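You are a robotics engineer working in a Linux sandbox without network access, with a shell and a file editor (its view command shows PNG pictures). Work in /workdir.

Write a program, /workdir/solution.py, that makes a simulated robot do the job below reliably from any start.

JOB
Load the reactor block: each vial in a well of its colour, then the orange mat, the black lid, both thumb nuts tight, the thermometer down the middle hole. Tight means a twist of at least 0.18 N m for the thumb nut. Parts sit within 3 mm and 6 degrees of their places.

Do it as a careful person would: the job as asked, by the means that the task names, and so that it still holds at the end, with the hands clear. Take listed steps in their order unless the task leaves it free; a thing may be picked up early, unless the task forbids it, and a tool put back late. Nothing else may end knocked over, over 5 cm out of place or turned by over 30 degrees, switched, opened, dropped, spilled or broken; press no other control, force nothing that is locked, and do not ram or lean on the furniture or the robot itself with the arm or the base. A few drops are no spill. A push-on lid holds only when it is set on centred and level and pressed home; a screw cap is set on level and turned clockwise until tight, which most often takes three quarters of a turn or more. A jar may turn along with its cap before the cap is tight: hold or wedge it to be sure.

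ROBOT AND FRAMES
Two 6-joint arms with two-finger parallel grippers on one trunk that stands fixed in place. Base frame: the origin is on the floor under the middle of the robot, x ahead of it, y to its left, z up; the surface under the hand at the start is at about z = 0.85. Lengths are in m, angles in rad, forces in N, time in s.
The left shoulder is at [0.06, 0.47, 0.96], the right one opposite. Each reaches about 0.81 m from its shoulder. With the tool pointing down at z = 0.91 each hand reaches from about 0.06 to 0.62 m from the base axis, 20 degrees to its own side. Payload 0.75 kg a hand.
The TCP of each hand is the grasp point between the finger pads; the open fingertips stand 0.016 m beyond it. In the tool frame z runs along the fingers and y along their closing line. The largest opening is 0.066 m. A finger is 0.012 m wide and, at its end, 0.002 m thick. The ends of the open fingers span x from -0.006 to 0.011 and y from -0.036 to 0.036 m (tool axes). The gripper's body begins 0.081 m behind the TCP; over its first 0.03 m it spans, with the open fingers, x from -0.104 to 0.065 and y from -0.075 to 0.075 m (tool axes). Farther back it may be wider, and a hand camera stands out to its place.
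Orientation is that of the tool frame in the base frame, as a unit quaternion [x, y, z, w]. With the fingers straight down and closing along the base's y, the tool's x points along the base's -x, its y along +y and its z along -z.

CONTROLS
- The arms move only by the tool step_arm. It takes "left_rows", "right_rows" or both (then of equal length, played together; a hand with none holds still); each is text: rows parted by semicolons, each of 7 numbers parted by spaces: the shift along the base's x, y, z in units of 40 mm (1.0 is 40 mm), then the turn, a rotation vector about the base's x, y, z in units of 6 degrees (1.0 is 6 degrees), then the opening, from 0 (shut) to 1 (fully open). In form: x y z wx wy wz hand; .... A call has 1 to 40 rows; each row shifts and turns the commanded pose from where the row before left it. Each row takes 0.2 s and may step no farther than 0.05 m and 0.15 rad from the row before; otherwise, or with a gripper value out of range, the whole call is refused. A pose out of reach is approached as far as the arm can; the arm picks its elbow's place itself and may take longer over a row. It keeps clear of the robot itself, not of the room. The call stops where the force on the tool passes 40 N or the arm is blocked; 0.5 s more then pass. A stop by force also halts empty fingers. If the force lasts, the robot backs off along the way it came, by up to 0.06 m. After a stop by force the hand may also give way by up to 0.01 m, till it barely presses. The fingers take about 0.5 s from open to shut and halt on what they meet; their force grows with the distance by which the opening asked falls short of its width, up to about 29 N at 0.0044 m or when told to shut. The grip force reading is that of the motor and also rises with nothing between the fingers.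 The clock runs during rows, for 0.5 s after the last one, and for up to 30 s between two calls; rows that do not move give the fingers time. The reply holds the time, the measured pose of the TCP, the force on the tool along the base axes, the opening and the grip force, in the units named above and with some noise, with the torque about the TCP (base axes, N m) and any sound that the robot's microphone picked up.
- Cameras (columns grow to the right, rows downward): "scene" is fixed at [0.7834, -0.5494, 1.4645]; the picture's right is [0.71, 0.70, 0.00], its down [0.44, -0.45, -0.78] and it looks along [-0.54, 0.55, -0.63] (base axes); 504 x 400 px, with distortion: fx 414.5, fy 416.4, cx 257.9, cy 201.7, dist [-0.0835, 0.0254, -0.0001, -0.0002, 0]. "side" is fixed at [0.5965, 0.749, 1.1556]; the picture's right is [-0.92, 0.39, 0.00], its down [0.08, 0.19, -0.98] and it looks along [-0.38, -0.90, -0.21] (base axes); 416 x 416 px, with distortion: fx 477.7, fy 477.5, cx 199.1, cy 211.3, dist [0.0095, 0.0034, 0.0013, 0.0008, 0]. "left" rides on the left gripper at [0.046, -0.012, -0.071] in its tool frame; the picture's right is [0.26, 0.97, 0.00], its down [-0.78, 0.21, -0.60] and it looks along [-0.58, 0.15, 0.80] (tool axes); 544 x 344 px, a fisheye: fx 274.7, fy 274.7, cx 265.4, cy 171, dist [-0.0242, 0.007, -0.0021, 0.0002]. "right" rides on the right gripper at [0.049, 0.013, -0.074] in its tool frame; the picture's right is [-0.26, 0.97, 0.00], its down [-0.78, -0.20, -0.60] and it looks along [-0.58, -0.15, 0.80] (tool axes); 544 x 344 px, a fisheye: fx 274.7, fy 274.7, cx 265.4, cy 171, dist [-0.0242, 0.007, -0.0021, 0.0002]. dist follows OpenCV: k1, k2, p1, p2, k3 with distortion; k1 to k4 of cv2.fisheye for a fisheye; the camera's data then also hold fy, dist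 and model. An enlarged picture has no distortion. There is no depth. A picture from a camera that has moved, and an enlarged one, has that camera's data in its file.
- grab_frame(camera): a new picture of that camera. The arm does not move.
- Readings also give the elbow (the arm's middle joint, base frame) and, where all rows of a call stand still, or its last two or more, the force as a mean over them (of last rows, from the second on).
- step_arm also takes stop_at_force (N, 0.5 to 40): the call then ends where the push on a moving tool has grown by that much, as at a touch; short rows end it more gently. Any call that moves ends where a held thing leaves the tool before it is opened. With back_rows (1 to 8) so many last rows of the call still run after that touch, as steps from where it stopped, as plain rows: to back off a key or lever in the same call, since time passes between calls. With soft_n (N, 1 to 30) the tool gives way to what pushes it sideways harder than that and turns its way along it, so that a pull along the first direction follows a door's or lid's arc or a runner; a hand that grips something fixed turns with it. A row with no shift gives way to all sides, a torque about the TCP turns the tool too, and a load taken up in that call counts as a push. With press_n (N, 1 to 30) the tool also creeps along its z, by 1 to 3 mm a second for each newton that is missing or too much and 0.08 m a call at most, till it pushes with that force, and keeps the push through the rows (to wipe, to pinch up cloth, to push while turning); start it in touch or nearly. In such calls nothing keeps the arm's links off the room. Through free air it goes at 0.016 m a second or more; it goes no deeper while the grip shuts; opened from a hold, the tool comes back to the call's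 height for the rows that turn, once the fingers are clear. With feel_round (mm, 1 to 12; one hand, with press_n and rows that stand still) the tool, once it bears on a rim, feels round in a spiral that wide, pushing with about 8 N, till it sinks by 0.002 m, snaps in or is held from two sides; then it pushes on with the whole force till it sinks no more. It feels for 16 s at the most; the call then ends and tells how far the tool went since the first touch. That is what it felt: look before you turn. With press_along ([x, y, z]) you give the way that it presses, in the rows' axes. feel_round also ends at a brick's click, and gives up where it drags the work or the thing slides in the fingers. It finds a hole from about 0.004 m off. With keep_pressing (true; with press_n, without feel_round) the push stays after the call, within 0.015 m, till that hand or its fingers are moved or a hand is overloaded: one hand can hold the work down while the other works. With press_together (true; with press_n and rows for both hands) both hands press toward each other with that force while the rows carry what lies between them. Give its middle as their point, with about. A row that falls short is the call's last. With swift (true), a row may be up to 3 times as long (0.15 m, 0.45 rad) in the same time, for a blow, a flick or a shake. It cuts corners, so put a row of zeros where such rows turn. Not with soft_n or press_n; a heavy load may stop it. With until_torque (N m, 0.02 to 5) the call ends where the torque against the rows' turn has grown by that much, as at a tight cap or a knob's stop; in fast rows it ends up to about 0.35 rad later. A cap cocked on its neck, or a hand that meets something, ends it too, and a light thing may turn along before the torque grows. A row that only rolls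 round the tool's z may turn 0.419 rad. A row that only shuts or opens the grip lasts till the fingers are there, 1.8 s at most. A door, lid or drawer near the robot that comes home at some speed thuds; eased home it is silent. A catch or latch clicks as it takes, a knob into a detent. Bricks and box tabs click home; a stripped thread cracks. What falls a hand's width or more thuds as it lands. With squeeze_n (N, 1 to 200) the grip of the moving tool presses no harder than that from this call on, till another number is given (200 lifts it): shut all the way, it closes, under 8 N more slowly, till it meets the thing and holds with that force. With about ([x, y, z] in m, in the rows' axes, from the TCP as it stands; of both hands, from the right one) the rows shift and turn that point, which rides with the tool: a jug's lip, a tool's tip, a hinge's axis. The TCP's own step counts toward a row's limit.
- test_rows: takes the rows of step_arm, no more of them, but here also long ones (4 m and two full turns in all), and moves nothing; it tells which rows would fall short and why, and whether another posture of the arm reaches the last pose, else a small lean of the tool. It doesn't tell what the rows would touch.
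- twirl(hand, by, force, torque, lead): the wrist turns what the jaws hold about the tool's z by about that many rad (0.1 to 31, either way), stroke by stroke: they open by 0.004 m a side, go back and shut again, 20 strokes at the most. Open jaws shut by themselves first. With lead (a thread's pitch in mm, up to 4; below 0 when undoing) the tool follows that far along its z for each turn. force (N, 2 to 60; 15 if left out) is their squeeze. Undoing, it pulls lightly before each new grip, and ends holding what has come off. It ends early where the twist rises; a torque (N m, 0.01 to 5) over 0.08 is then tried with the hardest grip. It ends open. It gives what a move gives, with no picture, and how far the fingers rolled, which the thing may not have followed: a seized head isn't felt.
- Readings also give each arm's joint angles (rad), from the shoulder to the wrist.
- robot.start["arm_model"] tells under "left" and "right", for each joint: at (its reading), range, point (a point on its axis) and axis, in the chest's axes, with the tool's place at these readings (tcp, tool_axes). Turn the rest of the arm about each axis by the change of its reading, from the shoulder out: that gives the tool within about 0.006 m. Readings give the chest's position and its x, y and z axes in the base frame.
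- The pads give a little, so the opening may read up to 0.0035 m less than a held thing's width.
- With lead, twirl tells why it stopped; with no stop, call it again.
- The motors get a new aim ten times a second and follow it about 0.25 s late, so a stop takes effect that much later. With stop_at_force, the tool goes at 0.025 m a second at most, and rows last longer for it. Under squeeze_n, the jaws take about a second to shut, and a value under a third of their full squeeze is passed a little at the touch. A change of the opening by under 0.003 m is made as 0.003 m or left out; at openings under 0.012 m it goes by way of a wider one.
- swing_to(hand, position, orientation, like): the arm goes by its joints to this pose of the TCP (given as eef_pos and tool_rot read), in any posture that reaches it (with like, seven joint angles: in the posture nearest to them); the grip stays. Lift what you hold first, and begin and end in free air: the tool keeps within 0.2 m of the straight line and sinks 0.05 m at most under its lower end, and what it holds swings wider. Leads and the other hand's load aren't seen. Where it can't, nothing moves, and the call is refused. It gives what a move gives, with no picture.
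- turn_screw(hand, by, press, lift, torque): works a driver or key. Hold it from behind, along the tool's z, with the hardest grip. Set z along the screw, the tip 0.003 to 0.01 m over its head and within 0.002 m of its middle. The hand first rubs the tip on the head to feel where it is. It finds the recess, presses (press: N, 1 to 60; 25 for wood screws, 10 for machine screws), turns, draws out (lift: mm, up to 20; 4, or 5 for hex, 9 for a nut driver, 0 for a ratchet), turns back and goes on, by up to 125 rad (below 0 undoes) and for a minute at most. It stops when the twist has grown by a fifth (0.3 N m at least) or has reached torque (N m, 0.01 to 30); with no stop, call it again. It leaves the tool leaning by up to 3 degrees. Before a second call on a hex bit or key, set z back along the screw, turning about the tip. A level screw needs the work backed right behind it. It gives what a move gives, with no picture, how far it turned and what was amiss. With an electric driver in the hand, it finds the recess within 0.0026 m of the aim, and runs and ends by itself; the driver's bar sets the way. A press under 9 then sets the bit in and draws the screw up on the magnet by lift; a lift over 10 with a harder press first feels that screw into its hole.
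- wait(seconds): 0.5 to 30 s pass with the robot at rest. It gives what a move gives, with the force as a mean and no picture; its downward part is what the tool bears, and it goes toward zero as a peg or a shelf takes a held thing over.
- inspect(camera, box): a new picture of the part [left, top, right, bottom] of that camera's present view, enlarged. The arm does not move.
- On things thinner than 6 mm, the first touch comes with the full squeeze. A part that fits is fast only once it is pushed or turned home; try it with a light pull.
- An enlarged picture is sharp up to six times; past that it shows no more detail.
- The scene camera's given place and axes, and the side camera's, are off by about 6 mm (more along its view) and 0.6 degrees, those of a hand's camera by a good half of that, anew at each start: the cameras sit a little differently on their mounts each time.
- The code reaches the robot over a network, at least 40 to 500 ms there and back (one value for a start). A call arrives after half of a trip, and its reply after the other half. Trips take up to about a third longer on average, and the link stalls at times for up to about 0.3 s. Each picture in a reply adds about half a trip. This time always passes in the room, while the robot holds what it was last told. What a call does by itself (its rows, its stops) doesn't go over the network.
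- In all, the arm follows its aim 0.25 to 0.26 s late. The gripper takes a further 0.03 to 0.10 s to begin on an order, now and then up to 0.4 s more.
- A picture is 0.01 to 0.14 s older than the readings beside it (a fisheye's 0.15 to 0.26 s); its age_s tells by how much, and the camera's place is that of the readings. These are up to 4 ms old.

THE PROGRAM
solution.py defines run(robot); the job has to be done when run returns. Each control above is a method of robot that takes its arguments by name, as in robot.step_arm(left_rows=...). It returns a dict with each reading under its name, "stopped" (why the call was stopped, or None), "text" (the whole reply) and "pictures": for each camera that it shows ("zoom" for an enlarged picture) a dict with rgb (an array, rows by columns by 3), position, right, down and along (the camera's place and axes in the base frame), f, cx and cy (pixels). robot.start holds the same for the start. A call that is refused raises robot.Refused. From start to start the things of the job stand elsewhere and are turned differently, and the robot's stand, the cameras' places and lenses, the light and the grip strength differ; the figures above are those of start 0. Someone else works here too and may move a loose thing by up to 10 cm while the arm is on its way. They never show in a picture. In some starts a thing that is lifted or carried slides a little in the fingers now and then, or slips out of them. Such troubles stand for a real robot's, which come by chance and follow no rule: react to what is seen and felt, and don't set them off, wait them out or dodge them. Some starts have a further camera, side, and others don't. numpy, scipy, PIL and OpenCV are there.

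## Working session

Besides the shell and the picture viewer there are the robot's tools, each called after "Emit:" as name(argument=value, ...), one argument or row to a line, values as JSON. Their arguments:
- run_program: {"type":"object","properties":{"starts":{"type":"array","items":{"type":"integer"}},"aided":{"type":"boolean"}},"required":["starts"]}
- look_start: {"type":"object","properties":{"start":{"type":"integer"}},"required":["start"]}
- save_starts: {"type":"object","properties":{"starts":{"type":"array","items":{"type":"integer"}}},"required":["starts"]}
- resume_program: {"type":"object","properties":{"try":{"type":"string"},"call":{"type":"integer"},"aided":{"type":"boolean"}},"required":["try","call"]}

Start 0 reads:
time: 0.0
left_eef_pos: [0.2802, 0.0691, 1.0719]
left_tool_rot: [0.002, 1.0, 0.006, -0.003]
left_wrist_force: [-0.1, -1.4, 0.9]
left_ft_torque: [0.06, 0.02, 0.0]
left_gripper_width: 0.0661
left_grip_force: 0.0
left_joint angles: [1.068, 0.374, 0.0, 1.016, 0.0, 1.768, 1.065]
left_elbow: [0.1392, 0.3249, 1.2169]
right_eef_pos: [0.3435, -0.2378, 1.0724]
right_tool_rot: [-0.001, 1.0, -0.005, -0.006]
right_wrist_force: [0.6, 0.0, -0.4]
right_ft_torque: [0.03, -0.05, 0.0]
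right_gripper_width: 0.0661
right_grip_force: 0.1
right_joint angles: [0.688, 0.035, 0.0, 1.487, 0.0, 1.635, 0.684]
right_elbow: [0.114, -0.4262, 1.2579]
chest position: [-0.0, 0.0001, 0.96]
chest axes: [[1.0, 0.0, 0.0], [0.0, 1.0, 0.0], [0.0, 0.0, 1.0]]
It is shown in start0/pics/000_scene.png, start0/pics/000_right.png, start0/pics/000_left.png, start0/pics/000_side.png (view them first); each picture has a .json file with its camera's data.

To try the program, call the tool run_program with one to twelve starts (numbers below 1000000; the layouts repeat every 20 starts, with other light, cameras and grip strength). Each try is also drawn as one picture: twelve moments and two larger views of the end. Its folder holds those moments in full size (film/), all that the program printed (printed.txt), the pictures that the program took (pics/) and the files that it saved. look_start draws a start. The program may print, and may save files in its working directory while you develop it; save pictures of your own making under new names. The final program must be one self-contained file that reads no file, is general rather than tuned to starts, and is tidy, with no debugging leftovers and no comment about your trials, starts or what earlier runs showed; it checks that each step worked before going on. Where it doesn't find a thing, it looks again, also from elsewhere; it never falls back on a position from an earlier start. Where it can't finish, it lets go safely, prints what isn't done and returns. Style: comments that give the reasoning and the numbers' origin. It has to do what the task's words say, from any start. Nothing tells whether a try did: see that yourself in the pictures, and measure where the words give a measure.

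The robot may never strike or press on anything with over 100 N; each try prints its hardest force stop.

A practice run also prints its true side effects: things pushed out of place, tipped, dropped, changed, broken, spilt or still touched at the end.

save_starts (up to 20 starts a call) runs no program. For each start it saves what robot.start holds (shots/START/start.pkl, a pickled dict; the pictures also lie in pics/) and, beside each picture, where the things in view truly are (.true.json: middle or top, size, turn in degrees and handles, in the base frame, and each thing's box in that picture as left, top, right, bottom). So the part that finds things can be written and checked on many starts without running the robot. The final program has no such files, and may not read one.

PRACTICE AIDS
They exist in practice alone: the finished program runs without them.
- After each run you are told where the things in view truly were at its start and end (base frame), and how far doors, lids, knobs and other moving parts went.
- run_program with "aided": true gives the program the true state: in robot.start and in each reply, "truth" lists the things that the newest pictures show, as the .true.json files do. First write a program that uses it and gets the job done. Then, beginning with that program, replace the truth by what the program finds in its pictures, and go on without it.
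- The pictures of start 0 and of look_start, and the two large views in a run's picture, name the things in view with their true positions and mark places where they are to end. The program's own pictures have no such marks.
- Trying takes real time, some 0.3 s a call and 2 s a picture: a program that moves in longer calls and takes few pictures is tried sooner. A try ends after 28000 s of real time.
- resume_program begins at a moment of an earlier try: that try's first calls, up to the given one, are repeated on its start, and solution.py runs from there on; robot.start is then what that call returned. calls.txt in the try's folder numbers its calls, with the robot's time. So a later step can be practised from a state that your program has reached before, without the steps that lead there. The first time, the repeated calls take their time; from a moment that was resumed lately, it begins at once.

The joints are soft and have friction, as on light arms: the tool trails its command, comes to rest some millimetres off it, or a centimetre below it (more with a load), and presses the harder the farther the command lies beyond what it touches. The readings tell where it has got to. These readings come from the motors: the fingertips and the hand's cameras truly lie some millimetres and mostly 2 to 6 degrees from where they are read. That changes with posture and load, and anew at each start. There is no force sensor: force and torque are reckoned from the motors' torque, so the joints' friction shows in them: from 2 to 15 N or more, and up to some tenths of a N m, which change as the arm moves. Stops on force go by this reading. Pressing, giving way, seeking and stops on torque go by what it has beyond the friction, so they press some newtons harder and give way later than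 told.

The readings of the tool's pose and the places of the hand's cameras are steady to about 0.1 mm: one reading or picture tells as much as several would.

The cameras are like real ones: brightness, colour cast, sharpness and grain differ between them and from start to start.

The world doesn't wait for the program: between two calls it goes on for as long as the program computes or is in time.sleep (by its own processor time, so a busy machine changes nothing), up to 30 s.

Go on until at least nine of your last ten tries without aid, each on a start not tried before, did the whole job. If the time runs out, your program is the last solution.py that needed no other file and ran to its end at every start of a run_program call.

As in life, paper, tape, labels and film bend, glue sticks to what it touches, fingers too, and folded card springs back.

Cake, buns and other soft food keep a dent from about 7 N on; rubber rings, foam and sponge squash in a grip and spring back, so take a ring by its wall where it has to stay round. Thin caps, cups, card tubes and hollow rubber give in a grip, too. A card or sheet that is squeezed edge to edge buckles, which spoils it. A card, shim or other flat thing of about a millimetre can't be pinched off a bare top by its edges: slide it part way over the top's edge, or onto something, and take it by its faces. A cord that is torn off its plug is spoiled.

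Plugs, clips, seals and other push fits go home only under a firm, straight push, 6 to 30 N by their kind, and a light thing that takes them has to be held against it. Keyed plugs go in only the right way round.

```bash
cd /workdir; ls -laR . | head -50; cat start0/pics/*.json; nproc; free -g; python3 -c "import cv2, numpy, scipy; print(cv2.__version__, numpy.__version__, scipy.__version__)"; pip list 2>/dev/null
```

```text
.:
total 16
drwxr-xr-x  4 agent agent 4096 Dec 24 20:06 .
drwxr-xr-x 22 root  root  4096 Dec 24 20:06 ..
drwxr-xr-x  2 agent agent 4096 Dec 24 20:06 pics
drwxr-xr-x  3 agent agent 4096 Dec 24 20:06 start0

./pics:
total 8
drwxr-xr-x 2 agent agent 4096 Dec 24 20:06 .
drwxr-xr-x 4 agent agent 4096 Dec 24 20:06 ..

./start0:
total 12
drwxr-xr-x 3 agent agent 4096 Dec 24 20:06 .
drwxr-xr-x 4 agent agent 4096 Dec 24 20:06 ..
drwxr-xr-x 2 agent agent 4096 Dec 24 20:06 pics

./start0/pics:
total 1124
drwxr-xr-x 2 agent agent   4096 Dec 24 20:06 .
drwxr-xr-x 3 agent agent   4096 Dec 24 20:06 ..
-rw-r--r-- 1 agent agent    272 Jan  1  1970 000_left.json
-rw-r--r-- 1 agent agent 312260 Jan  1  1970 000_left.png
-rw-r--r-- 1 agent agent    274 Jan  1  1970 000_right.json
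-rw-r--r-- 1 agent agent 268001 Jan  1  1970 000_right.png
-rw-r--r-- 1 agent agent    278 Jan  1  1970 000_scene.json
-rw-r--r-- 1 agent agent 311092 Jan  1  1970 000_scene.png
-rw-r--r-- 1 agent agent    271 Jan  1  1970 000_side.json
-rw-r--r-- 1 agent agent 227392 Jan  1  1970 000_side.png
{"position": [0.2342, 0.0571, 1.1428], "right": [-0.2526, 0.9675, 0.0129], "down": [0.7805, 0.1959, 0.5937], "along": [0.5719, 0.16, -0.8045], "f": 274.7, "cx": 265.4, "cy": 171.0, "fy": 274.7, "dist": [-0.0242, 0.007, -0.0021, 0.0002], "model": "fisheye", "age_s": 0.179}{"position": [0.2958, -0.225, 1.1474], "right": [0.2531, 0.9674, -0.0149], "down": [0.783, -0.1958, 0.5905], "along": [0.5683, -0.1611, -0.807], "f": 274.7, "cx": 265.4, "cy": 171.0, "fy": 274.7, "dist": [-0.0242, 0.007, -0.0021, 0.0002], "model": "fisheye", "age_s": 0.218}{"position": [0.7834, -0.5494, 1.4645], "right": [0.7134, 0.7008, 0.0], "down": [0.4409, -0.4488, -0.7773], "along": [-0.5447, 0.5545, -0.6291], "f": 414.5, "cx": 257.9, "cy": 201.7, "fy": 416.4, "dist": [-0.0835, 0.0254, -0.0001, -0.0002, 0], "model": "radial", "age_s": 0.112}{"position": [0.5965, 0.749, 1.1556], "right": [-0.9196, 0.393, 0.0], "down": [0.0826, 0.1933, -0.9777], "along": [-0.3842, -0.899, -0.2102], "f": 477.7, "cx": 199.1, "cy": 211.3, "fy": 477.5, "dist": [0.0095, 0.0034, 0.0013, 0.0008, 0], "model": "radial", "age_s": 0.12}2
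               total        used        free      shared  buff/cache   available
Mem:               3           0           3           0           0           3
Swap:              0           0           0
4.12.0 2.3.5 1.16.1
```

View /workdir/start0/pics/000_scene.png

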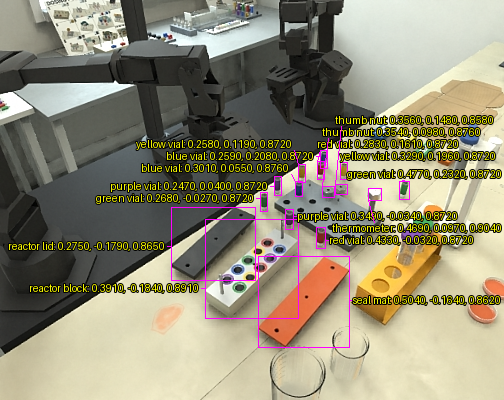

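View /workdir/start0/pics/000_right.png

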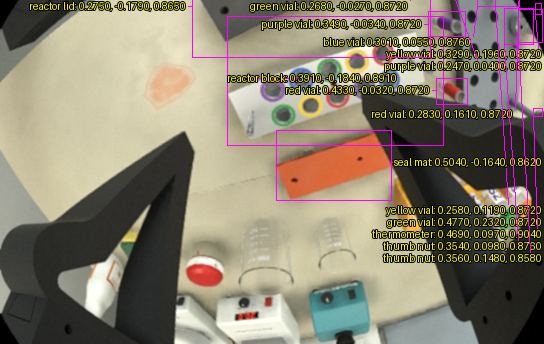

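View /workdir/start0/pics/000_left.png

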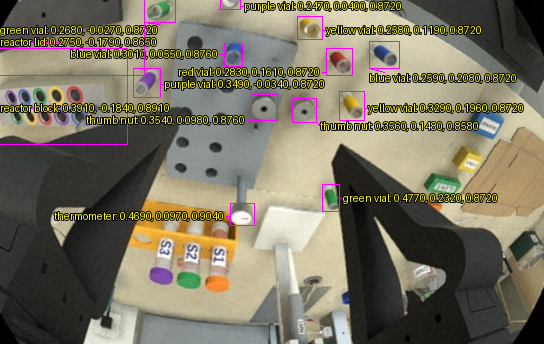

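View /workdir/start0/pics/000_side.png

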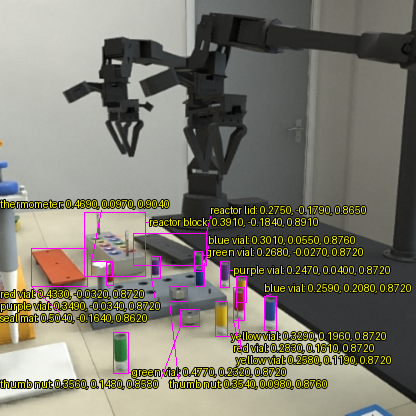

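Emit:
save_starts(
  starts=[0,1,2,3,4,5,6,7,8,9,10,11,12,13,14,15,16,17,18,19],
)

```text
shots/0: start.pkl, pics/000_scene.true.json, pics/000_right.true.json, pics/000_left.true.json, pics/000_side.true.json
shots/1: start.pkl, pics/000_scene.true.json, pics/000_right.true.json, pics/000_left.true.json, pics/000_side.true.json
shots/2: start.pkl, pics/000_scene.true.json, pics/000_right.true.json, pics/000_left.true.json, pics/000_side.true.json
shots/3: start.pkl, pics/000_scene.true.json, pics/000_right.true.json, pics/000_left.true.json, pics/000_side.true.json
shots/4: start.pkl, pics/000_scene.true.json, pics/000_right.true.json, pics/000_left.true.json, pics/000_side.true.json
shots/5: start.pkl, pics/000_scene.true.json, pics/000_right.true.json, pics/000_left.true.json, pics/000_side.true.json
shots/6: start.pkl, pics/000_scene.true.json, pics/000_right.true.json, pics/000_left.true.json, pics/000_side.true.json
shots/7: start.pkl, pics/000_scene.true.json, pics/000_right.true.json, pics/000_left.true.json, pics/000_side.true.json
shots/8: start.pkl, pics/000_scene.true.json, pics/000_right.true.json, pics/000_left.true.json, pics/000_side.true.json
shots/9: start.pkl, pics/000_scene.true.json, pics/000_right.true.json, pics/000_left.true.json, pics/000_side.true.json
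shots/10: start.pkl, pics/000_scene.true.json, pics/000_right.true.json, pics/000_left.true.json, pics/000_side.true.json
shots/11: start.pkl, pics/000_scene.true.json, pics/000_right.true.json, pics/000_left.true.json, pics/000_side.true.json
shots/12: start.pkl, pics/000_scene.true.json, pics/000_right.true.json, pics/000_left.true.json, pics/000_side.true.json
shots/13: start.pkl, pics/000_scene.true.json, pics/000_right.true.json, pics/000_left.true.json, pics/000_side.true.json
shots/14: start.pkl, pics/000_scene.true.json, pics/000_right.true.json, pics/000_left.true.json, pics/000_side.true.json
shots/15: start.pkl, pics/000_scene.true.json, pics/000_right.true.json, pics/000_left.true.json, pics/000_side.true.json
shots/16: start.pkl, pics/000_scene.true.json, pics/000_right.true.json, pics/000_left.true.json, pics/000_side.true.json
shots/17: start.pkl, pics/000_scene.true.json, pics/000_right.true.json, pics/000_left.true.json, pics/000_side.true.json
shots/18: start.pkl, pics/000_scene.true.json, pics/000_right.true.json, pics/000_left.true.json, pics/000_side.true.json
shots/19: start.pkl, pics/000_scene.true.json, pics/000_right.true.json, pics/000_left.true.json, pics/000_side.true.json
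```

```bash
cd /workdir; ls shots/0 shots/0/pics; cat shots/0/pics/000_scene.true.json; echo; python3 -c "
import pickle,numpy as np
d=pickle.load(open('shots/0/start.pkl','rb'))
for k,v in d.items():
    if k=='pictures':
        for c,p in v.items():
            print(c,{a:(b if a!='rgb' else b.shape) for a,b in p.items()})
    else: print(k,repr(v))
"; python3 -m pip list 2>/dev/null; python3 --version; which gcc g++ cc
```

```text
shots/0:
pics
start.pkl

shots/0/pics:
000_left.json
000_left.png
000_left.true.json
000_right.json
000_right.png
000_right.true.json
000_scene.json
000_scene.png
000_scene.true.json
000_side.json
000_side.png
000_side.true.json
{"time_s": 0.0, "things": [{"name": "reactor block", "centre": [0.391, -0.184, 0.891], "size": [0.208, 0.058, 0.083], "yaw": -84.0, "tilt": 0, "foot_top_z": [0.85, 0.933], "box": [205, 219, 298, 318]}, {"name": "red vial", "centre": [0.433, -0.032, 0.872], "size": [0.015, 0.015, 0.045], "yaw": 105.0, "tilt": 0, "foot_top_z": [0.85, 0.895], "box": [316, 227, 325, 248]}, {"name": "yellow vial", "centre": [0.329, 0.196, 0.872], "size": [0.015, 0.015, 0.045], "yaw": 158.0, "tilt": 0, "foot_top_z": [0.85, 0.895], "box": [340, 162, 347, 179]}, {"name": "green vial", "centre": [0.268, -0.027, 0.872], "size": [0.015, 0.015, 0.045], "yaw": -74.0, "tilt": 0, "foot_top_z": [0.85, 0.895], "box": [260, 192, 267, 211]}, {"name": "blue vial", "centre": [0.259, 0.208, 0.872], "size": [0.015, 0.015, 0.045], "yaw": 115.0, "tilt": 0, "foot_top_z": [0.85, 0.895], "box": [320, 150, 327, 168]}, {"name": "purple vial", "centre": [0.349, -0.034, 0.872], "size": [0.015, 0.015, 0.045], "yaw": -95.0, "tilt": 0, "foot_top_z": [0.85, 0.895], "box": [285, 209, 293, 229]}, {"name": "blue vial", "centre": [0.301, 0.055, 0.876], "size": [0.015, 0.015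, 0.045], "yaw": 138.0, "tilt": 0, "foot_top_z": [0.854, 0.899], "box": [295, 181, 302, 196]}, {"name": "purple vial", "centre": [0.247, 0.04, 0.872], "size": [0.015, 0.015, 0.045], "yaw": 89.0, "tilt": 0, "foot_top_z": [0.85, 0.895], "box": [274, 176, 281, 195]}, {"name": "red vial", "centre": [0.283, 0.161, 0.872], "size": [0.015, 0.015, 0.045], "yaw": -157.0, "tilt": 0, "foot_top_z": [0.85, 0.895], "box": [317, 161, 324, 179]}, {"name": "yellow vial", "centre": [0.258, 0.119, 0.872], "size": [0.015, 0.015, 0.045], "yaw": 40.0, "tilt": 0, "foot_top_z": [0.85, 0.895], "box": [298, 164, 305, 182]}, {"name": "green vial", "centre": [0.477, 0.232, 0.872], "size": [0.015, 0.015, 0.045], "yaw": 76.0, "tilt": 0, "foot_top_z": [0.85, 0.895], "box": [399, 181, 409, 199]}, {"name": "seal mat", "centre": [0.504, -0.164, 0.862], "size": [0.208, 0.058, 0.005], "yaw": -85.0, "tilt": 0, "foot_top_z": [0.86, 0.865], "box": [258, 256, 349, 347]}, {"name": "reactor lid", "centre": [0.275, -0.179, 0.865], "size": [0.208, 0.058, 0.01], "yaw": -80.0, "tilt": 0, "foot_top_z": [0.86, 0.87], "box": [171, 207, 255, 280]}, {"name": "thermometer", "centre": [0.469, 0.097, 0.904], "size": [0.027, 0.027, 0.069], "yaw": -90.0, "tilt": 0, "foot_top_z": [0.87, 0.939], "box": [368, 188, 381, 200]}, {"name": "thumb nut", "centre": [0.354, 0.098, 0.876], "size": [0.027, 0.027, 0.016], "yaw": -144.0, "tilt": 0, "foot_top_z": [0.868, 0.884], "box": [322, 186, 334, 197]}, {"name": "thumb nut", "centre": [0.356, 0.148, 0.858], "size": [0.027, 0.027, 0.016], "yaw": 16.0, "tilt": 0, "foot_top_z": [0.85, 0.866], "box": [335, 184, 347, 194]}]}
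stopped None
text 'time: 0.0\nleft_eef_pos: [0.2802, 0.0691, 1.0719]\nleft_tool_rot: [0.002, 1.0, 0.006, -0.003]\nleft_wrist_force: [-0.1, -1.4, 0.9]\nleft_ft_torque: [0.06, 0.02, 0.0]\nleft_gripper_width: 0.0661\nleft_grip_force: 0.0\nleft_joint angles: [1.068, 0.374, 0.0, 1.016, 0.0, 1.768, 1.065]\nleft_elbow: [0.1392, 0.3249, 1.2169]\nright_eef_pos: [0.3435, -0.2378, 1.0724]\nright_tool_rot: [-0.001, 1.0, -0.005, -0.006]\nright_wrist_force: [0.6, 0.0, -0.4]\nright_ft_torque: [0.03, -0.05, 0.0]\nright_gripper_width: 0.0661\nright_grip_force: 0.1\nright_joint angles: [0.688, 0.035, 0.0, 1.487, 0.0, 1.635, 0.684]\nright_elbow: [0.114, -0.4262, 1.2579]\nchest position: [-0.0, 0.0001, 0.96]\nchest axes: [[1.0, 0.0, 0.0], [0.0, 1.0, 0.0], [0.0, 0.0, 1.0]]'
time 0.0
left_eef_pos [0.2802, 0.0691, 1.0719]
left_tool_rot [0.002, 1.0, 0.006, -0.003]
left_wrist_force [-0.1, -1.4, 0.9]
left_ft_torque [0.06, 0.02, 0.0]
left_gripper_width 0.0661
left_grip_force 0.0
left_joint angles [1.068, 0.374, 0.0, 1.016, 0.0, 1.768, 1.065]
left_elbow [0.1392, 0.3249, 1.2169]
right_eef_pos [0.3435, -0.2378, 1.0724]
right_tool_rot [-0.001, 1.0, -0.005, -0.006]
right_wrist_force [0.6, 0.0, -0.4]
right_ft_torque [0.03, -0.05, 0.0]
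right_gripper_width 0.0661
right_grip_force 0.1
right_joint angles [0.688, 0.035, 0.0, 1.487, 0.0, 1.635, 0.684]
right_elbow [0.114, -0.4262, 1.2579]
chest position [-0.0, 0.0001, 0.96]
chest axes [[1.0, 0.0, 0.0], [0.0, 1.0, 0.0], [0.0, 0.0, 1.0]]
scene {'position': array([ 0.7834, -0.5494,  1.4645]), 'right': array([0.7134, 0.7008, 0.    ]), 'down': array([ 0.4409, -0.4488, -0.7773]), 'along': array([-0.5447,  0.5545, -0.6291]), 'f': 414.5, 'cx': 257.9, 'cy': 201.7, 'fy': 416.4, 'dist': array([-0.0835,  0.0254, -0.0001, -0.0002,  0.    ]), 'model': 'radial', 'age_s': 0.112, 'rgb': (400, 504, 3)}
right {'position': array([ 0.2958, -0.225 ,  1.1474]), 'right': array([ 0.2531,  0.9674, -0.0149]), 'down': array([ 0.783 , -0.1958,  0.5905]), 'along': array([ 0.5683, -0.1611, -0.807 ]), 'f': 274.7, 'cx': 265.4, 'cy': 171.0, 'fy': 274.7, 'dist': array([-0.0242,  0.007 , -0.0021,  0.0002]), 'model': 'fisheye', 'age_s': 0.218, 'rgb': (344, 544, 3)}
left {'position': array([0.2342, 0.0571, 1.1428]), 'right': array([-0.2526,  0.9675,  0.0129]), 'down': array([0.7805, 0.1959, 0.5937]), 'along': array([ 0.5719,  0.16  , -0.8045]), 'f': 274.7, 'cx': 265.4, 'cy': 171.0, 'fy': 274.7, 'dist': array([-0.0242,  0.007 , -0.0021,  0.0002]), 'model': 'fisheye', 'age_s': 0.179, 'rgb': (344, 544, 3)}
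side {'position': array([0.5965, 0.749 , 1.1556]), 'right': array([-0.9196,  0.393 ,  0.    ]), 'down': array([ 0.0826,  0.1933, -0.9777]), 'along': array([-0.3842, -0.899 , -0.2102]), 'f': 477.7, 'cx': 199.1, 'cy': 211.3, 'fy': 477.5, 'dist': array([0.0095, 0.0034, 0.0013, 0.0008, 0.    ]), 'model': 'radial', 'age_s': 0.12, 'rgb': (416, 416, 3)}
arm_model {'left': {'at': [1.06867, 0.3742, 0.00017, 1.01526, 0.00052, 1.76715, 1.06448], 'range': [[-3.05433, 3.05433], [-1.81514, 1.22173], [0.0, 0.0], [0.03491, 3.10669], [-3.05433, 3.05433], [-1.8326, 2.19911], [-3.05433, 3.05433]], 'point': [[0.06, 0.47, -0.0481], [0.06, 0.47, 0.0], [0.06, 0.47, 0.0], [0.1395, 0.3253, 0.2575], [0.2341, 0.1529, 0.2935], [0.2815, 0.0666, 0.3116], [0.2807, 0.068, 0.2068]], 'axis': [[0.0, 0.0, -1.0], [0.8765, 0.4813, 0.0], [0.0, 0.0, 0.0], [0.8765, 0.4813, 0.0], [-0.4734, 0.8622, -0.1804], [0.8766, 0.4812, -0.0006], [0.0077, -0.0129, 0.9999]], 'slides': [False, False, False, False, False, False, False], 'tcp': [0.28, 0.0692, 0.1119], 'tool_axes': [[-1.0, 0.0034, 0.007], [0.0035, 0.9999, 0.0129], [-0.0069, 0.0129, -0.9999]]}, 'right': {'at': [0.68679, 0.03543, 0.0, 1.4872, -0.0007, 1.63537, 0.68347], 'range': [[-3.05433, 3.05433], [-1.81514, 1.22173], [0.0, 0.0], [0.03491, 3.10669], [-3.05433, 3.05433], [-1.8326, 2.19911], [-3.05433, 3.05433]], 'point': [[0.06, -0.47, -0.048], [0.06, -0.47, 0.0], [0.06, -0.47, 0.0], [0.1142, -0.4255, 0.2977], [0.2687, -0.2989, 0.3073], [0.3459, -0.2355, 0.3122], [0.3447, -0.2367, 0.2074]], 'axis': [[0.0, 0.0, 1.0], [-0.6341, 0.7732, 0.0], [0.0, 0.0, 0.0], [-0.6341, 0.7732, 0.0], [0.7723, 0.6334, 0.0482], [-0.6341, 0.7733, -0.0008], [-0.0121, -0.011, -0.9999]], 'slides': [False, False, False, False, False, False, False], 'tcp': [0.3436, -0.2377, 0.1124], 'tool_axes':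 [[-0.9999, -0.0025, 0.0114], [-0.0027, 0.9999, -0.0109], [-0.0113, -0.011, -0.9999]]}}
Python 3.13.15which: no gcc in (/usr/local/sbin:/usr/local/bin:/usr/sbin:/usr/bin:/sbin:/bin)
which: no g++ in (/usr/local/sbin:/usr/local/bin:/usr/sbin:/usr/bin:/sbin:/bin)
which: no cc in (/usr/local/sbin:/usr/local/bin:/usr/sbin:/usr/bin:/sbin:/bin)
```

```bash
cd /workdir; mkdir -p v dev; cat > dev/montage.py <<'E'
import pickle,numpy as np,cv2,json,sys
def load(s): return pickle.load(open(f'/workdir/shots/{s}/start.pkl','rb'))
for g in range(5):
    ims=[]
    for s in range(g*4,g*4+4):
        d=load(s); im=d['pictures']['scene']['rgb']
        print(s,{c:p['rgb'].shape for c,p in d['pictures'].items()}, d['pictures']['scene']['position'], d['left_eef_pos'], d['right_eef_pos'], d['chest position'])
        im=cv2.resize(im,(756,600),interpolation=cv2.INTER_CUBIC)[:,:,::-1].copy()
        cv2.putText(im,str(s),(10,30),0,1,(0,0,255),2)
        ims.append(im)
    cv2.imwrite(f'v/scene{g}.png',np.vstack([np.hstack(ims[:2]),np.hstack(ims[2:])]))
E
python3 dev/montage.py
python3 - <<'E'
import json,glob
for s in range(20):
    th={}
    for f in glob.glob(f'/workdir/shots/{s}/pics/*.true.json'):
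        for t in json.load(open(f))['things']:
            th[(t['name'],tuple(t['centre']))]=t
    print('==',s)
    for k in sorted(th):
        t=th[k]
        if 'vial' in k[0]: continue
        print('  ',t['name'],t['centre'],t['size'],t['yaw'],t['tilt'],t['foot_top_z'])
    print('   ',[(k[0][0],)+k[1] for k in sorted(th) if 'vial' in k[0]], set(tuple(th[k]['size']) for k in th if 'vial' in k[0]))
E
```

```text
0 {'scene': (400, 504, 3), 'right': (344, 544, 3), 'left': (344, 544, 3), 'side': (416, 416, 3)} [ 0.7834 -0.5494  1.4645] [0.2802, 0.0691, 1.0719] [0.3435, -0.2378, 1.0724] [-0.0, 0.0001, 0.96]
1 {'scene': (400, 504, 3), 'right': (344, 544, 3), 'left': (344, 544, 3), 'side': (416, 416, 3)} [ 0.8239 -0.4257  1.4655] [0.309, 0.171, 1.0722] [0.2855, -0.0373, 1.0707] [-0.0001, -0.0, 0.9599]
2 {'scene': (400, 504, 3), 'right': (344, 544, 3), 'left': (344, 544, 3), 'side': (416, 416, 3)} [0.7277 0.3877 1.6287] [0.2656, 0.1149, 1.0736] [0.2665, -0.1115, 1.0734] [0.0001, 0.0002, 0.9601]
3 {'scene': (400, 504, 3), 'right': (344, 544, 3), 'left': (344, 544, 3), 'side': (416, 416, 3)} [0.8808 0.1952 1.5778] [0.2759, 0.086, 1.0717] [0.3008, -0.185, 1.1325] [-0.0, 0.0001, 0.96]
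4 {'scene': (400, 504, 3), 'right': (344, 544, 3), 'left': (344, 544, 3), 'side': (416, 416, 3)} [0.6307 0.5389 1.4643] [0.2744, 0.0915, 1.0721] [0.3086, -0.1717, 1.0728] [0.0001, 0.0001, 0.96]
5 {'scene': (400, 504, 3), 'right': (344, 544, 3), 'left': (344, 544, 3), 'side': (416, 416, 3)} [ 0.441  -0.5802  1.6731] [0.3392, 0.7023, 1.066] [0.2647, -0.1163, 1.0719] [0.0001, -0.0001, 0.9599]
6 {'scene': (400, 504, 3), 'right': (344, 544, 3), 'left': (344, 544, 3), 'side': (416, 416, 3)} [1.0254 0.072  1.974 ] [0.3242, 0.3535, 1.105] [0.2885, -0.011, 1.074] [-0.0001, 0.0001, 0.96]
7 {'scene': (400, 504, 3), 'right': (344, 544, 3), 'left': (344, 544, 3), 'side': (416, 416, 3)} [ 0.9529 -0.0545  1.6243] [0.2724, 0.0978, 1.1095] [0.2631, -0.1187, 1.0726] [-0.0001, 0.0, 0.9602]
8 {'scene': (400, 504, 3), 'right': (344, 544, 3), 'left': (344, 544, 3), 'side': (416, 416, 3)} [ 0.7705 -0.2102  1.7282] [0.2727, 0.0956, 1.072] [0.2607, -0.1246, 1.0727] [-0.0, -0.0, 0.96]
9 {'scene': (400, 504, 3), 'right': (344, 544, 3), 'left': (344, 544, 3), 'side': (416, 416, 3)} [ 0.2982 -0.7573  1.5024] [0.2733, 0.0939, 1.1066] [0.2697, -0.1026, 1.0717] [-0.0001, -0.0, 0.9601]
10 {'scene': (400, 504, 3), 'right': (344, 544, 3), 'left': (344, 544, 3), 'side': (416, 416, 3)} [0.8205 0.1953 1.6565] [0.2804, 0.0686, 1.0712] [0.3394, -0.2427, 1.0732] [0.0001, -0.0, 0.9601]
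11 {'scene': (400, 504, 3), 'right': (344, 544, 3), 'left': (344, 544, 3), 'side': (416, 416, 3)} [ 0.9394 -0.7517  1.7912] [0.2853, 0.04, 1.0709] [0.2935, -0.196, 1.1167] [0.0001, -0.0, 0.9598]
12 {'scene': (400, 504, 3), 'right': (344, 544, 3), 'left': (344, 544, 3), 'side': (416, 416, 3)} [0.5739 0.5042 1.6485] [0.2773, 0.0776, 1.073] [0.2593, -0.1264, 1.0734] [0.0001, 0.0001, 0.9601]
13 {'scene': (400, 504, 3), 'right': (344, 544, 3), 'left': (344, 544, 3), 'side': (416, 416, 3)} [0.6186 0.3794 1.7152] [0.294, 0.1975, 1.1076] [0.2802, -0.0676, 1.0917] [0.0001, 0.0002, 0.9602]
14 {'scene': (400, 504, 3), 'right': (344, 544, 3), 'left': (344, 544, 3), 'side': (416, 416, 3)} [0.6786 0.3342 1.6642] [0.2871, 0.0245, 1.0706] [0.3856, -0.2969, 1.0939] [0.0, 0.0, 0.9599]
15 {'scene': (400, 504, 3), 'right': (344, 544, 3), 'left': (344, 544, 3), 'side': (416, 416, 3)} [0.7786 0.4877 1.5216] [0.2723, 0.0968, 1.0728] [0.2681, -0.1068, 1.0733] [-0.0, 0.0002, 0.96]
16 {'scene': (400, 504, 3), 'right': (344, 544, 3), 'left': (344, 544, 3), 'side': (416, 416, 3)} [0.8191 0.4902 1.4878] [0.2814, 0.063, 1.0722] [0.3014, -0.1841, 1.0736] [0.0, -0.0, 0.96]
17 {'scene': (400, 504, 3), 'right': (344, 544, 3), 'left': (344, 544, 3), 'side': (416, 416, 3)} [0.8822 0.0174 1.6306] [0.3356, 0.2496, 1.0996] [0.2825, -0.0586, 1.072] [0.0, 0.0001, 0.9599]
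18 {'scene': (400, 504, 3), 'right': (344, 544, 3), 'left': (344, 544, 3), 'side': (416, 416, 3)} [ 0.979  -0.3232  1.5825] [0.2682, 0.108, 1.0716] [0.2754, -0.0856, 1.0719] [0.0001, -0.0, 0.96]
19 {'scene': (400, 504, 3), 'right': (344, 544, 3), 'left': (344, 544, 3), 'side': (416, 416, 3)} [ 0.6461 -0.3178  1.7179] [0.2719, 0.098, 1.0723] [0.2618, -0.1218, 1.0721] [0.0001, 0.0, 0.9599]
== 0
   reactor block [0.391, -0.184, 0.891] [0.208, 0.058, 0.083] -84.0 0 [0.85, 0.933]
   reactor lid [0.275, -0.179, 0.865] [0.208, 0.058, 0.01] -80.0 0 [0.86, 0.87]
   seal mat [0.504, -0.164, 0.862] [0.208, 0.058, 0.005] -85.0 0 [0.86, 0.865]
   thermometer [0.469, 0.097, 0.904] [0.027, 0.027, 0.069] -90.0 0 [0.87, 0.939]
   thumb nut [0.354, 0.098, 0.876] [0.027, 0.027, 0.016] -144.0 0 [0.868, 0.884]
   thumb nut [0.356, 0.148, 0.858] [0.027, 0.027, 0.016] 16.0 0 [0.85, 0.866]
    [('b', 0.259, 0.208, 0.872), ('b', 0.301, 0.055, 0.876), ('g', 0.268, -0.027, 0.872), ('g', 0.477, 0.232, 0.872), ('p', 0.247, 0.04, 0.872), ('p', 0.349, -0.034, 0.872), ('r', 0.283, 0.161, 0.872), ('r', 0.433, -0.032, 0.872), ('y', 0.258, 0.119, 0.872), ('y', 0.329, 0.196, 0.872)] {(0.015, 0.015, 0.045)}
== 1
   reactor block [0.387, -0.066, 0.891] [0.208, 0.058, 0.083] -88.0 0 [0.85, 0.933]
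   reactor lid [0.289, -0.111, 0.865] [0.208, 0.058, 0.01] -100.0 0 [0.86, 0.87]
   seal mat [0.487, -0.109, 0.862] [0.208, 0.058, 0.005] -90.0 0 [0.86, 0.865]
   thermometer [0.469, 0.197, 0.904] [0.027, 0.027, 0.069] -90.0 0 [0.87, 0.939]
   thumb nut [0.248, 0.15, 0.858] [0.027, 0.027, 0.016] -91.0 0 [0.85, 0.866]
   thumb nut [0.366, 0.074, 0.858] [0.027, 0.027, 0.016] -92.0 0 [0.85, 0.866]
    [('b', 0.463, 0.041, 0.872), ('b', 0.469, 0.155, 0.876), ('g', 0.414, 0.302, 0.872), ('g', 0.468, 0.295, 0.872), ('p', 0.337, 0.334, 0.872), ('p', 0.427, 0.113, 0.876), ('r', 0.26, 0.19, 0.872), ('r', 0.324, 0.028, 0.872), ('y', 0.244, 0.281, 0.872), ('y', 0.274, 0.035, 0.872)] {(0.015, 0.015, 0.045)}
== 2
   reactor block [0.373, -0.133, 0.891] [0.208, 0.058, 0.083] 92.0 0 [0.85, 0.933]
   reactor lid [0.289, -0.097, 0.865] [0.208, 0.058, 0.01] -90.0 0 [0.86, 0.87]
   seal mat [0.481, -0.166, 0.862] [0.208, 0.058, 0.005] -92.0 0 [0.86, 0.865]
   thermometer [0.469, 0.147, 0.904] [0.027, 0.027, 0.069] -90.0 0 [0.87, 0.939]
   thumb nut [0.33, 0.242, 0.858] [0.027, 0.027, 0.016] 61.0 0 [0.85, 0.866]
   thumb nut [0.34, 0.117, 0.876] [0.027, 0.027, 0.016] -13.0 0 [0.868, 0.884]
    [('b', 0.361, 0.188, 0.872), ('b', 0.415, 0.243, 0.872), ('g', 0.25, 0.096, 0.872), ('g', 0.424, 0.012, 0.872), ('p', 0.244, 0.135, 0.872), ('p', 0.249, 0.042, 0.872), ('r', 0.44, -0.03, 0.872), ('r', 0.466, 0.217, 0.872), ('y', 0.285, 0.222, 0.872), ('y', 0.389, 0.011, 0.872)] {(0.015, 0.015, 0.045)}
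== 3
   reactor block [0.378, -0.171, 0.891] [0.208, 0.058, 0.083] -90.0 0 [0.85, 0.933]
   reactor lid [0.278, -0.155, 0.865] [0.208, 0.058, 0.01] -92.0 0 [0.86, 0.87]
   seal mat [0.473, -0.173, 0.862] [0.208, 0.058, 0.005] -96.0 0 [0.86, 0.865]
   thermometer [0.469, 0.097, 0.904] [0.027, 0.027, 0.069] -90.0 0 [0.87, 0.939]
   thumb nut [0.269, 0.151, 0.858] [0.027, 0.027, 0.016] 95.0 0 [0.85, 0.866]
   thumb nut [0.325, 0.158, 0.858] [0.027, 0.027, 0.016] -33.0 0 [0.85, 0.866]
    [('b', 0.259, 0.048, 0.872), ('b', 0.427, 0.055, 0.876), ('g', 0.412, -0.034, 0.872), ('g', 0.441, 0.146, 0.872), ('p', 0.353, -0.042, 0.872), ('p', 0.391, 0.193, 0.872), ('r', 0.468, -0.041, 0.872), ('r', 0.479, 0.148, 0.872), ('y', 0.379, 0.237, 0.872), ('y', 0.386, 0.154, 0.872)] {(0.015, 0.015, 0.045)}
== 4
   reactor block [0.453, -0.207, 0.891] [0.208, 0.058, 0.083] -89.0 0 [0.85, 0.933]
   reactor lid [0.327, -0.245, 0.865] [0.208, 0.058, 0.01] -84.0 0 [0.86, 0.87]
   seal mat [0.539, -0.164, 0.862] [0.208, 0.058, 0.005] -88.0 0 [0.86, 0.865]
   thermometer [0.519, 0.097, 0.904] [0.027, 0.027, 0.069] -90.0 0 [0.87, 0.939]
   thumb nut [0.366, 0.102, 0.876] [0.027, 0.027, 0.016] 70.0 0 [0.868, 0.884]
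   thumb nut [0.531, -0.062, 0.873] [0.027, 0.027, 0.016] -107.0 0 [0.865, 0.881]
    [('b', 0.294, 0.12, 0.872), ('b', 0.502, 0.187, 0.872), ('g', 0.311, 0.069, 0.872), ('g', 0.497, 0.151, 0.872), ('p', 0.294, 0.194, 0.872), ('p', 0.343, -0.074, 0.872), ('r', 0.412, -0.047, 0.872), ('r', 0.465, 0.175, 0.872), ('y', 0.374, 0.196, 0.872), ('y', 0.381, 0.154, 0.872)] {(0.015, 0.015, 0.045)}
== 5
   reactor block [0.413, -0.2, 0.891] [0.208, 0.058, 0.083] -90.0 0 [0.85, 0.933]
   reactor lid [0.322, -0.152, 0.865] [0.208, 0.058, 0.01] -92.0 0 [0.86, 0.87]
   seal mat [0.491, -0.196, 0.862] [0.208, 0.058, 0.005] -90.0 0 [0.86, 0.865]
   thermometer [0.519, 0.097, 0.904] [0.027, 0.027, 0.069] -90.0 0 [0.87, 0.939]
   thumb nut [0.283, -0.067, 0.858] [0.027, 0.027, 0.016] 66.0 0 [0.85, 0.866]
   thumb nut [0.434, 0.156, 0.858] [0.027, 0.027, 0.016] -158.0 180 [0.85, 0.866]
    [('b', 0.44, 0.251, 0.872), ('b', 0.482, 0.186, 0.872), ('g', 0.447, 0.182, 0.872), ('g', 0.531, 0.233, 0.872), ('p', 0.292, 0.028, 0.872), ('p', 0.299, 0.104, 0.872), ('r', 0.519, 0.013, 0.876), ('r', 0.527, 0.153, 0.872), ('y', 0.293, -0.019, 0.872), ('y', 0.531, -0.029, 0.872)] {(0.015, 0.015, 0.045)}
== 6
   reactor block [0.366, -0.036, 0.891] [0.208, 0.058, 0.083] -87.0 0 [0.85, 0.933]
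   reactor lid [0.26, -0.018, 0.865] [0.208, 0.058, 0.01] -91.0 0 [0.86, 0.87]
   seal mat [0.486, -0.043, 0.862] [0.208, 0.058, 0.005] -74.0 0 [0.86, 0.865]
   thermometer [0.469, 0.247, 0.904] [0.027, 0.027, 0.069] -90.0 0 [0.87, 0.939]
   thumb nut [0.264, 0.117, 0.858] [0.027, 0.027, 0.016] 21.0 0 [0.85, 0.866]
   thumb nut [0.352, 0.312, 0.858] [0.027, 0.027, 0.016] 144.0 0 [0.85, 0.866]
    [('b', 0.342, 0.113, 0.872), ('b', 0.463, 0.301, 0.872), ('g', 0.388, 0.109, 0.872), ('g', 0.408, 0.323, 0.872), ('p', 0.247, 0.297, 0.872), ('p', 0.423, 0.119, 0.872), ('r', 0.253, 0.167, 0.872), ('r', 0.465, 0.091, 0.872), ('y', 0.249, 0.213, 0.872), ('y', 0.297, 0.31, 0.872)] {(0.015, 0.015, 0.045)}
== 7
   reactor block [0.429, -0.151, 0.891] [0.208, 0.058, 0.083] -97.0 0 [0.85, 0.933]
   reactor lid [0.325, -0.157, 0.865] [0.208, 0.058, 0.01] -93.0 0 [0.86, 0.87]
   seal mat [0.547, -0.157, 0.862] [0.208, 0.058, 0.005] -78.0 0 [0.86, 0.865]
   thermometer [0.519, 0.147, 0.904] [0.027, 0.027, 0.069] -90.0 0 [0.87, 0.939]
   thumb nut [0.367, 0.15, 0.876] [0.027, 0.027, 0.016] -20.0 0 [0.868, 0.884]
   thumb nut [0.43, 0.192, 0.858] [0.027, 0.027, 0.016] 165.0 0 [0.85, 0.866]
    [('b', 0.305, 0.064, 0.872), ('b', 0.316, -0.016, 0.872), ('g', 0.334, 0.213, 0.872), ('g', 0.477, 0.105, 0.876), ('p', 0.456, 0.25, 0.872), ('p', 0.516, 0.008, 0.872), ('r', 0.292, 0.219, 0.872), ('r', 0.317, 0.022, 0.872), ('y', 0.378, 0.224, 0.872), ('y', 0.417, 0.01, 0.872)] {(0.015, 0.015, 0.045)}
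== 8
   reactor block [0.382, -0.164, 0.891] [0.208, 0.058, 0.083] -89.0 0 [0.85, 0.933]
   reactor lid [0.265, -0.16, 0.865] [0.208, 0.058, 0.01] -95.0 0 [0.86, 0.87]
   seal mat [0.496, -0.228, 0.862] [0.208, 0.058, 0.005] -90.0 0 [0.86, 0.865]
   thermometer [0.469, 0.097, 0.904] [0.027, 0.027, 0.069] -90.0 0 [0.87, 0.939]
   thumb nut [0.297, -0.042, 0.858] [0.027, 0.027, 0.016] -26.0 0 [0.85, 0.866]
   thumb nut [0.372, 0.057, 0.876] [0.027, 0.027, 0.016] -132.0 0 [0.868, 0.884]
    [('b', 0.248, 0.022, 0.872), ('b', 0.302, 0.148, 0.872), ('g', 0.412, 0.173, 0.872), ('g', 0.458, 0.187, 0.872), ('p', 0.246, -0.027, 0.872), ('p', 0.419, 0.241, 0.872), ('r', 0.36, 0.156, 0.872), ('r', 0.419, -0.034, 0.872), ('y', 0.324, 0.214, 0.872), ('y', 0.441, -0.079, 0.872)] {(0.015, 0.015, 0.045)}
== 9
   reactor block [0.443, -0.175, 0.891] [0.208, 0.058, 0.083] -88.0 0 [0.85, 0.933]
   reactor lid [0.341, -0.17, 0.865] [0.208, 0.058, 0.01] -97.0 0 [0.86, 0.87]
   seal mat [0.528, -0.204, 0.862] [0.208, 0.058, 0.005] -87.0 0 [0.86, 0.865]
   thermometer [0.519, 0.097, 0.904] [0.027, 0.027, 0.069] -90.0 0 [0.87, 0.939]
   thumb nut [0.343, 0.164, 0.858] [0.027, 0.027, 0.016] -127.0 0 [0.85, 0.866]
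   thumb nut [0.383, -0.032, 0.858] [0.027, 0.027, 0.016] -3.0 180 [0.85, 0.866]
    [('b', 0.287, -0.033, 0.872), ('b', 0.307, 0.013, 0.872), ('g', 0.414, 0.141, 0.872), ('g', 0.47, 0.148, 0.872), ('p', 0.409, 0.215, 0.872), ('p', 0.476, -0.037, 0.872), ('r', 0.286, 0.149, 0.872), ('r', 0.518, 0.143, 0.872), ('y', 0.3, 0.1, 0.872), ('y', 0.456, 0.211, 0.872)] {(0.015, 0.015, 0.045)}
== 10
   reactor block [0.42, -0.212, 0.891] [0.208, 0.058, 0.083] -92.0 0 [0.85, 0.933]
   reactor lid [0.332, -0.216, 0.865] [0.208, 0.058, 0.01] -96.0 0 [0.86, 0.87]
   seal mat [0.555, -0.212, 0.862] [0.208, 0.058, 0.005] -86.0 0 [0.86, 0.865]
   thermometer [0.519, 0.047, 0.904] [0.027, 0.027, 0.069] -90.0 0 [0.87, 0.939]
   thumb nut [0.306, 0.038, 0.858] [0.027, 0.027, 0.016] 89.0 0 [0.85, 0.866]
   thumb nut [0.528, -0.005, 0.876] [0.027, 0.027, 0.016] -155.0 0 [0.868, 0.884]
    [('b', 0.289, -0.075, 0.872), ('b', 0.338, 0.127, 0.872), ('g', 0.308, -0.024, 0.872), ('g', 0.413, -0.071, 0.872), ('p', 0.317, 0.078, 0.872), ('p', 0.427, 0.1, 0.872), ('r', 0.368, -0.07, 0.872), ('r', 0.435, -0.037, 0.876), ('y', 0.377, 0.111, 0.872), ('y', 0.466, 0.147, 0.872)] {(0.015, 0.015, 0.045)}
== 11
   reactor block [0.388, -0.235, 0.891] [0.208, 0.058, 0.083] -94.0 0 [0.85, 0.933]
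   reactor lid [0.287, -0.317, 0.865] [0.208, 0.058, 0.01] -79.0 0 [0.86, 0.87]
   seal mat [0.498, -0.254, 0.862] [0.208, 0.058, 0.005] -95.0 0 [0.86, 0.865]
   thermometer [0.469, 0.047, 0.904] [0.027, 0.027, 0.069] -90.0 0 [0.87, 0.939]
   thumb nut [0.255, -0.009, 0.858] [0.027, 0.027, 0.016] -78.0 0 [0.85, 0.866]
   thumb nut [0.341, 0.021, 0.876] [0.027, 0.027, 0.016] -146.0 0 [0.868, 0.884]
    [('b', 0.255, -0.072, 0.872), ('b', 0.468, 0.132, 0.872), ('g', 0.382, 0.122, 0.872), ('g', 0.418, 0.134, 0.872), ('p', 0.241, 0.05, 0.872), ('p', 0.276, 0.128, 0.872), ('r', 0.317, 0.162, 0.872), ('r', 0.376, 0.156, 0.872), ('y', 0.317, -0.092, 0.872), ('y', 0.319, 0.115, 0.872)] {(0.015, 0.015, 0.045)}
== 12
   reactor block [0.435, -0.231, 0.891] [0.208, 0.058, 0.083] 103.0 0 [0.85, 0.933]
   reactor lid [0.329, -0.204, 0.865] [0.208, 0.058, 0.01] -85.0 0 [0.86, 0.87]
   seal mat [0.555, -0.221, 0.862] [0.208, 0.058, 0.005] -88.0 0 [0.86, 0.865]
   thermometer [0.519, 0.097, 0.904] [0.027, 0.027, 0.069] -90.0 0 [0.87, 0.939]
   thumb nut [0.291, 0.01, 0.858] [0.027, 0.027, 0.016] 91.0 0 [0.85, 0.866]
   thumb nut [0.529, 0.012, 0.876] [0.027, 0.027, 0.016] 23.0 0 [0.868, 0.884]
    [('b', 0.489, -0.033, 0.872), ('b', 0.514, 0.186, 0.872), ('g', 0.296, 0.067, 0.872), ('g', 0.384, 0.187, 0.872), ('p', 0.321, 0.197, 0.872), ('p', 0.529, 0.133, 0.872), ('r', 0.351, -0.05, 0.872), ('r', 0.435, 0.013, 0.876), ('y', 0.34, 0.141, 0.872), ('y', 0.425, 0.222, 0.872)] {(0.015, 0.015, 0.045)}
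== 13
   reactor block [0.39, -0.06, 0.891] [0.208, 0.058, 0.083] -90.0 0 [0.85, 0.933]
   reactor lid [0.274, -0.041, 0.865] [0.208, 0.058, 0.01] -93.0 0 [0.86, 0.87]
   seal mat [0.47, -0.107, 0.862] [0.208, 0.058, 0.005] -88.0 0 [0.86, 0.865]
   thermometer [0.469, 0.197, 0.904] [0.027, 0.027, 0.069] -90.0 0 [0.87, 0.939]
   thumb nut [0.288, 0.079, 0.862] [0.027, 0.027, 0.016] -178.0 90 [0.845, 0.88]
   thumb nut [0.441, 0.144, 0.876] [0.027, 0.027, 0.016] -39.0 0 [0.868, 0.884]
    [('b', 0.242, 0.175, 0.872), ('b', 0.325, 0.287, 0.872), ('g', 0.384, 0.282, 0.872), ('g', 0.406, 0.066, 0.872), ('p', 0.25, 0.258, 0.872), ('p', 0.345, 0.067, 0.872), ('r', 0.446, 0.059, 0.872), ('r', 0.459, 0.285, 0.872), ('y', 0.301, 0.113, 0.876), ('y', 0.394, 0.245, 0.872)] {(0.015, 0.015, 0.045)}
== 14
   reactor block [0.438, -0.212, 0.891] [0.208, 0.058, 0.083] -85.0 0 [0.85, 0.933]
   reactor lid [0.323, -0.211, 0.865] [0.208, 0.058, 0.01] -95.0 0 [0.86, 0.87]
   seal mat [0.531, -0.211, 0.862] [0.208, 0.058, 0.005] -91.0 0 [0.86, 0.865]
   thermometer [0.519, 0.047, 0.904] [0.027, 0.027, 0.069] -90.0 0 [0.87, 0.939]
   thumb nut [0.318, -0.065, 0.858] [0.027, 0.027, 0.016] 30.0 0 [0.85, 0.866]
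   thumb nut [0.338, 0.004, 0.876] [0.027, 0.027, 0.016] 23.0 0 [0.868, 0.884]
    [('b', 0.292, -0.02, 0.872), ('b', 0.47, -0.08, 0.872), ('g', 0.44, 0.12, 0.872), ('g', 0.511, 0.097, 0.872), ('p', 0.393, -0.079, 0.872), ('p', 0.404, 0.096, 0.872), ('r', 0.462, 0.078, 0.873), ('r', 0.488, 0.159, 0.872), ('y', 0.289, 0.022, 0.872), ('y', 0.325, 0.156, 0.872)] {(0.015, 0.015, 0.045)}
== 15
   reactor block [0.397, -0.138, 0.891] [0.208, 0.058, 0.083] -84.0 0 [0.85, 0.933]
   reactor lid [0.286, -0.203, 0.865] [0.208, 0.058, 0.01] -105.0 0 [0.86, 0.87]
   seal mat [0.497, -0.203, 0.862] [0.208, 0.058, 0.005] -96.0 0 [0.86, 0.865]
   thermometer [0.469, 0.147, 0.904] [0.027, 0.027, 0.069] -90.0 0 [0.87, 0.939]
   thumb nut [0.356, 0.099, 0.876] [0.027, 0.027, 0.016] -176.0 0 [0.868, 0.884]
   thumb nut [0.411, 0.005, 0.858] [0.027, 0.027, 0.016] 126.0 0 [0.85, 0.866]
    [('b', 0.247, 0.224, 0.872), ('b', 0.313, 0.007, 0.872), ('g', 0.25, -0.011, 0.872), ('g', 0.42, 0.215, 0.872), ('p', 0.317, 0.198, 0.872), ('p', 0.471, 0.214, 0.872), ('r', 0.248, 0.075, 0.872), ('r', 0.372, 0.246, 0.872), ('y', 0.375, 0.201, 0.872), ('y', 0.443, 0.25, 0.872)] {(0.015, 0.015, 0.045)}
== 16
   reactor block [0.435, -0.198, 0.891] [0.208, 0.058, 0.083] -103.0 0 [0.85, 0.933]
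   reactor lid [0.31, -0.206, 0.865] [0.208, 0.058, 0.01] -90.0 0 [0.86, 0.87]
   seal mat [0.555, -0.171, 0.862] [0.208, 0.058, 0.005] -82.0 0 [0.86, 0.865]
   thermometer [0.519, 0.097, 0.904] [0.027, 0.027, 0.069] -90.0 0 [0.87, 0.939]
   thumb nut [0.474, 0.13, 0.858] [0.027, 0.027, 0.016] -112.0 0 [0.85, 0.866]
   thumb nut [0.521, 0.003, 0.876] [0.027, 0.027, 0.016] -150.0 0 [0.868, 0.884]
    [('b', 0.288, 0.095, 0.872), ('b', 0.389, 0.232, 0.872), ('g', 0.295, 0.155, 0.872), ('g', 0.435, 0.189, 0.872), ('p', 0.315, -0.011, 0.872), ('p', 0.347, -0.054, 0.872), ('r', 0.324, 0.214, 0.872), ('r', 0.36, 0.163, 0.872), ('y', 0.389, -0.034, 0.872), ('y', 0.461, -0.052, 0.872)] {(0.015, 0.015, 0.045)}
== 17
   reactor block [0.44, -0.01, 0.891] [0.208, 0.058, 0.083] -90.0 0 [0.85, 0.933]
   reactor lid [0.331, -0.05, 0.865] [0.208, 0.058, 0.01] -88.0 0 [0.86, 0.87]
   seal mat [0.544, 0.001, 0.862] [0.208, 0.058, 0.005] -91.0 0 [0.86, 0.865]
   thermometer [0.519, 0.247, 0.904] [0.027, 0.027, 0.069] -90.0 0 [0.87, 0.939]
   thumb nut [0.35, 0.145, 0.876] [0.027, 0.027, 0.016] 30.0 0 [0.868, 0.884]
   thumb nut [0.483, 0.094, 0.858] [0.027, 0.027, 0.016] -44.0 180 [0.85, 0.866]
    [('b', 0.393, 0.163, 0.876), ('b', 0.438, 0.323, 0.872), ('g', 0.31, 0.096, 0.872), ('g', 0.52, 0.364, 0.872), ('p', 0.387, 0.324, 0.872), ('p', 0.469, 0.286, 0.872), ('r', 0.35, 0.092, 0.872), ('r', 0.451, 0.121, 0.872), ('y', 0.299, 0.165, 0.872), ('y', 0.4, 0.375, 0.872)] {(0.015, 0.015, 0.045)}
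== 18
   reactor block [0.49, -0.11, 0.891] [0.208, 0.058, 0.083] -90.0 0 [0.85, 0.933]
   reactor lid [0.38, -0.164, 0.865] [0.208, 0.058, 0.01] -86.0 0 [0.86, 0.87]
   seal mat [0.6, -0.185, 0.862] [0.208, 0.058, 0.005] -101.0 0 [0.86, 0.865]
   thermometer [0.569, 0.147, 0.904] [0.027, 0.027, 0.069] -90.0 0 [0.87, 0.939]
   thumb nut [0.361, 0.015, 0.858] [0.027, 0.027, 0.016] -113.0 0 [0.85, 0.866]
   thumb nut [0.56, 0.011, 0.858] [0.027, 0.027, 0.016] 46.0 0 [0.85, 0.866]
    [('b', 0.425, 0.024, 0.872), ('b', 0.508, 0.025, 0.872), ('g', 0.373, 0.215, 0.872), ('g', 0.423, 0.218, 0.872), ('p', 0.347, 0.118, 0.872), ('p', 0.41, 0.251, 0.872), ('r', 0.433, -0.016, 0.872), ('r', 0.46, 0.203, 0.872), ('y', 0.355, 0.154, 0.872), ('y', 0.568, 0.192, 0.872)] {(0.015, 0.015, 0.045)}
== 19
   reactor block [0.373, -0.138, 0.891] [0.208, 0.058, 0.083] -98.0 0 [0.85, 0.933]
   reactor lid [0.269, -0.134, 0.865] [0.208, 0.058, 0.01] -95.0 0 [0.86, 0.87]
   seal mat [0.48, -0.136, 0.862] [0.208, 0.058, 0.005] -94.0 0 [0.86, 0.865]
   thermometer [0.469, 0.147, 0.904] [0.027, 0.027, 0.069] -90.0 0 [0.87, 0.939]
   thumb nut [0.422, 0.208, 0.858] [0.027, 0.027, 0.016] 115.0 0 [0.85, 0.866]
   thumb nut [0.473, 0.215, 0.858] [0.027, 0.027, 0.016] -54.0 0 [0.85, 0.866]
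    [('b', 0.4, 0.024, 0.872), ('b', 0.46, -0.004, 0.872), ('g', 0.243, 0.115, 0.872), ('g', 0.469, 0.063, 0.876), ('p', 0.312, 0.007, 0.872), ('p', 0.33, 0.204, 0.857), ('r', 0.307, 0.243, 0.872), ('r', 0.328, 0.294, 0.872), ('y', 0.244, 0.025, 0.872), ('y', 0.251, 0.162, 0.872)] {(0.015, 0.015, 0.045)}
```

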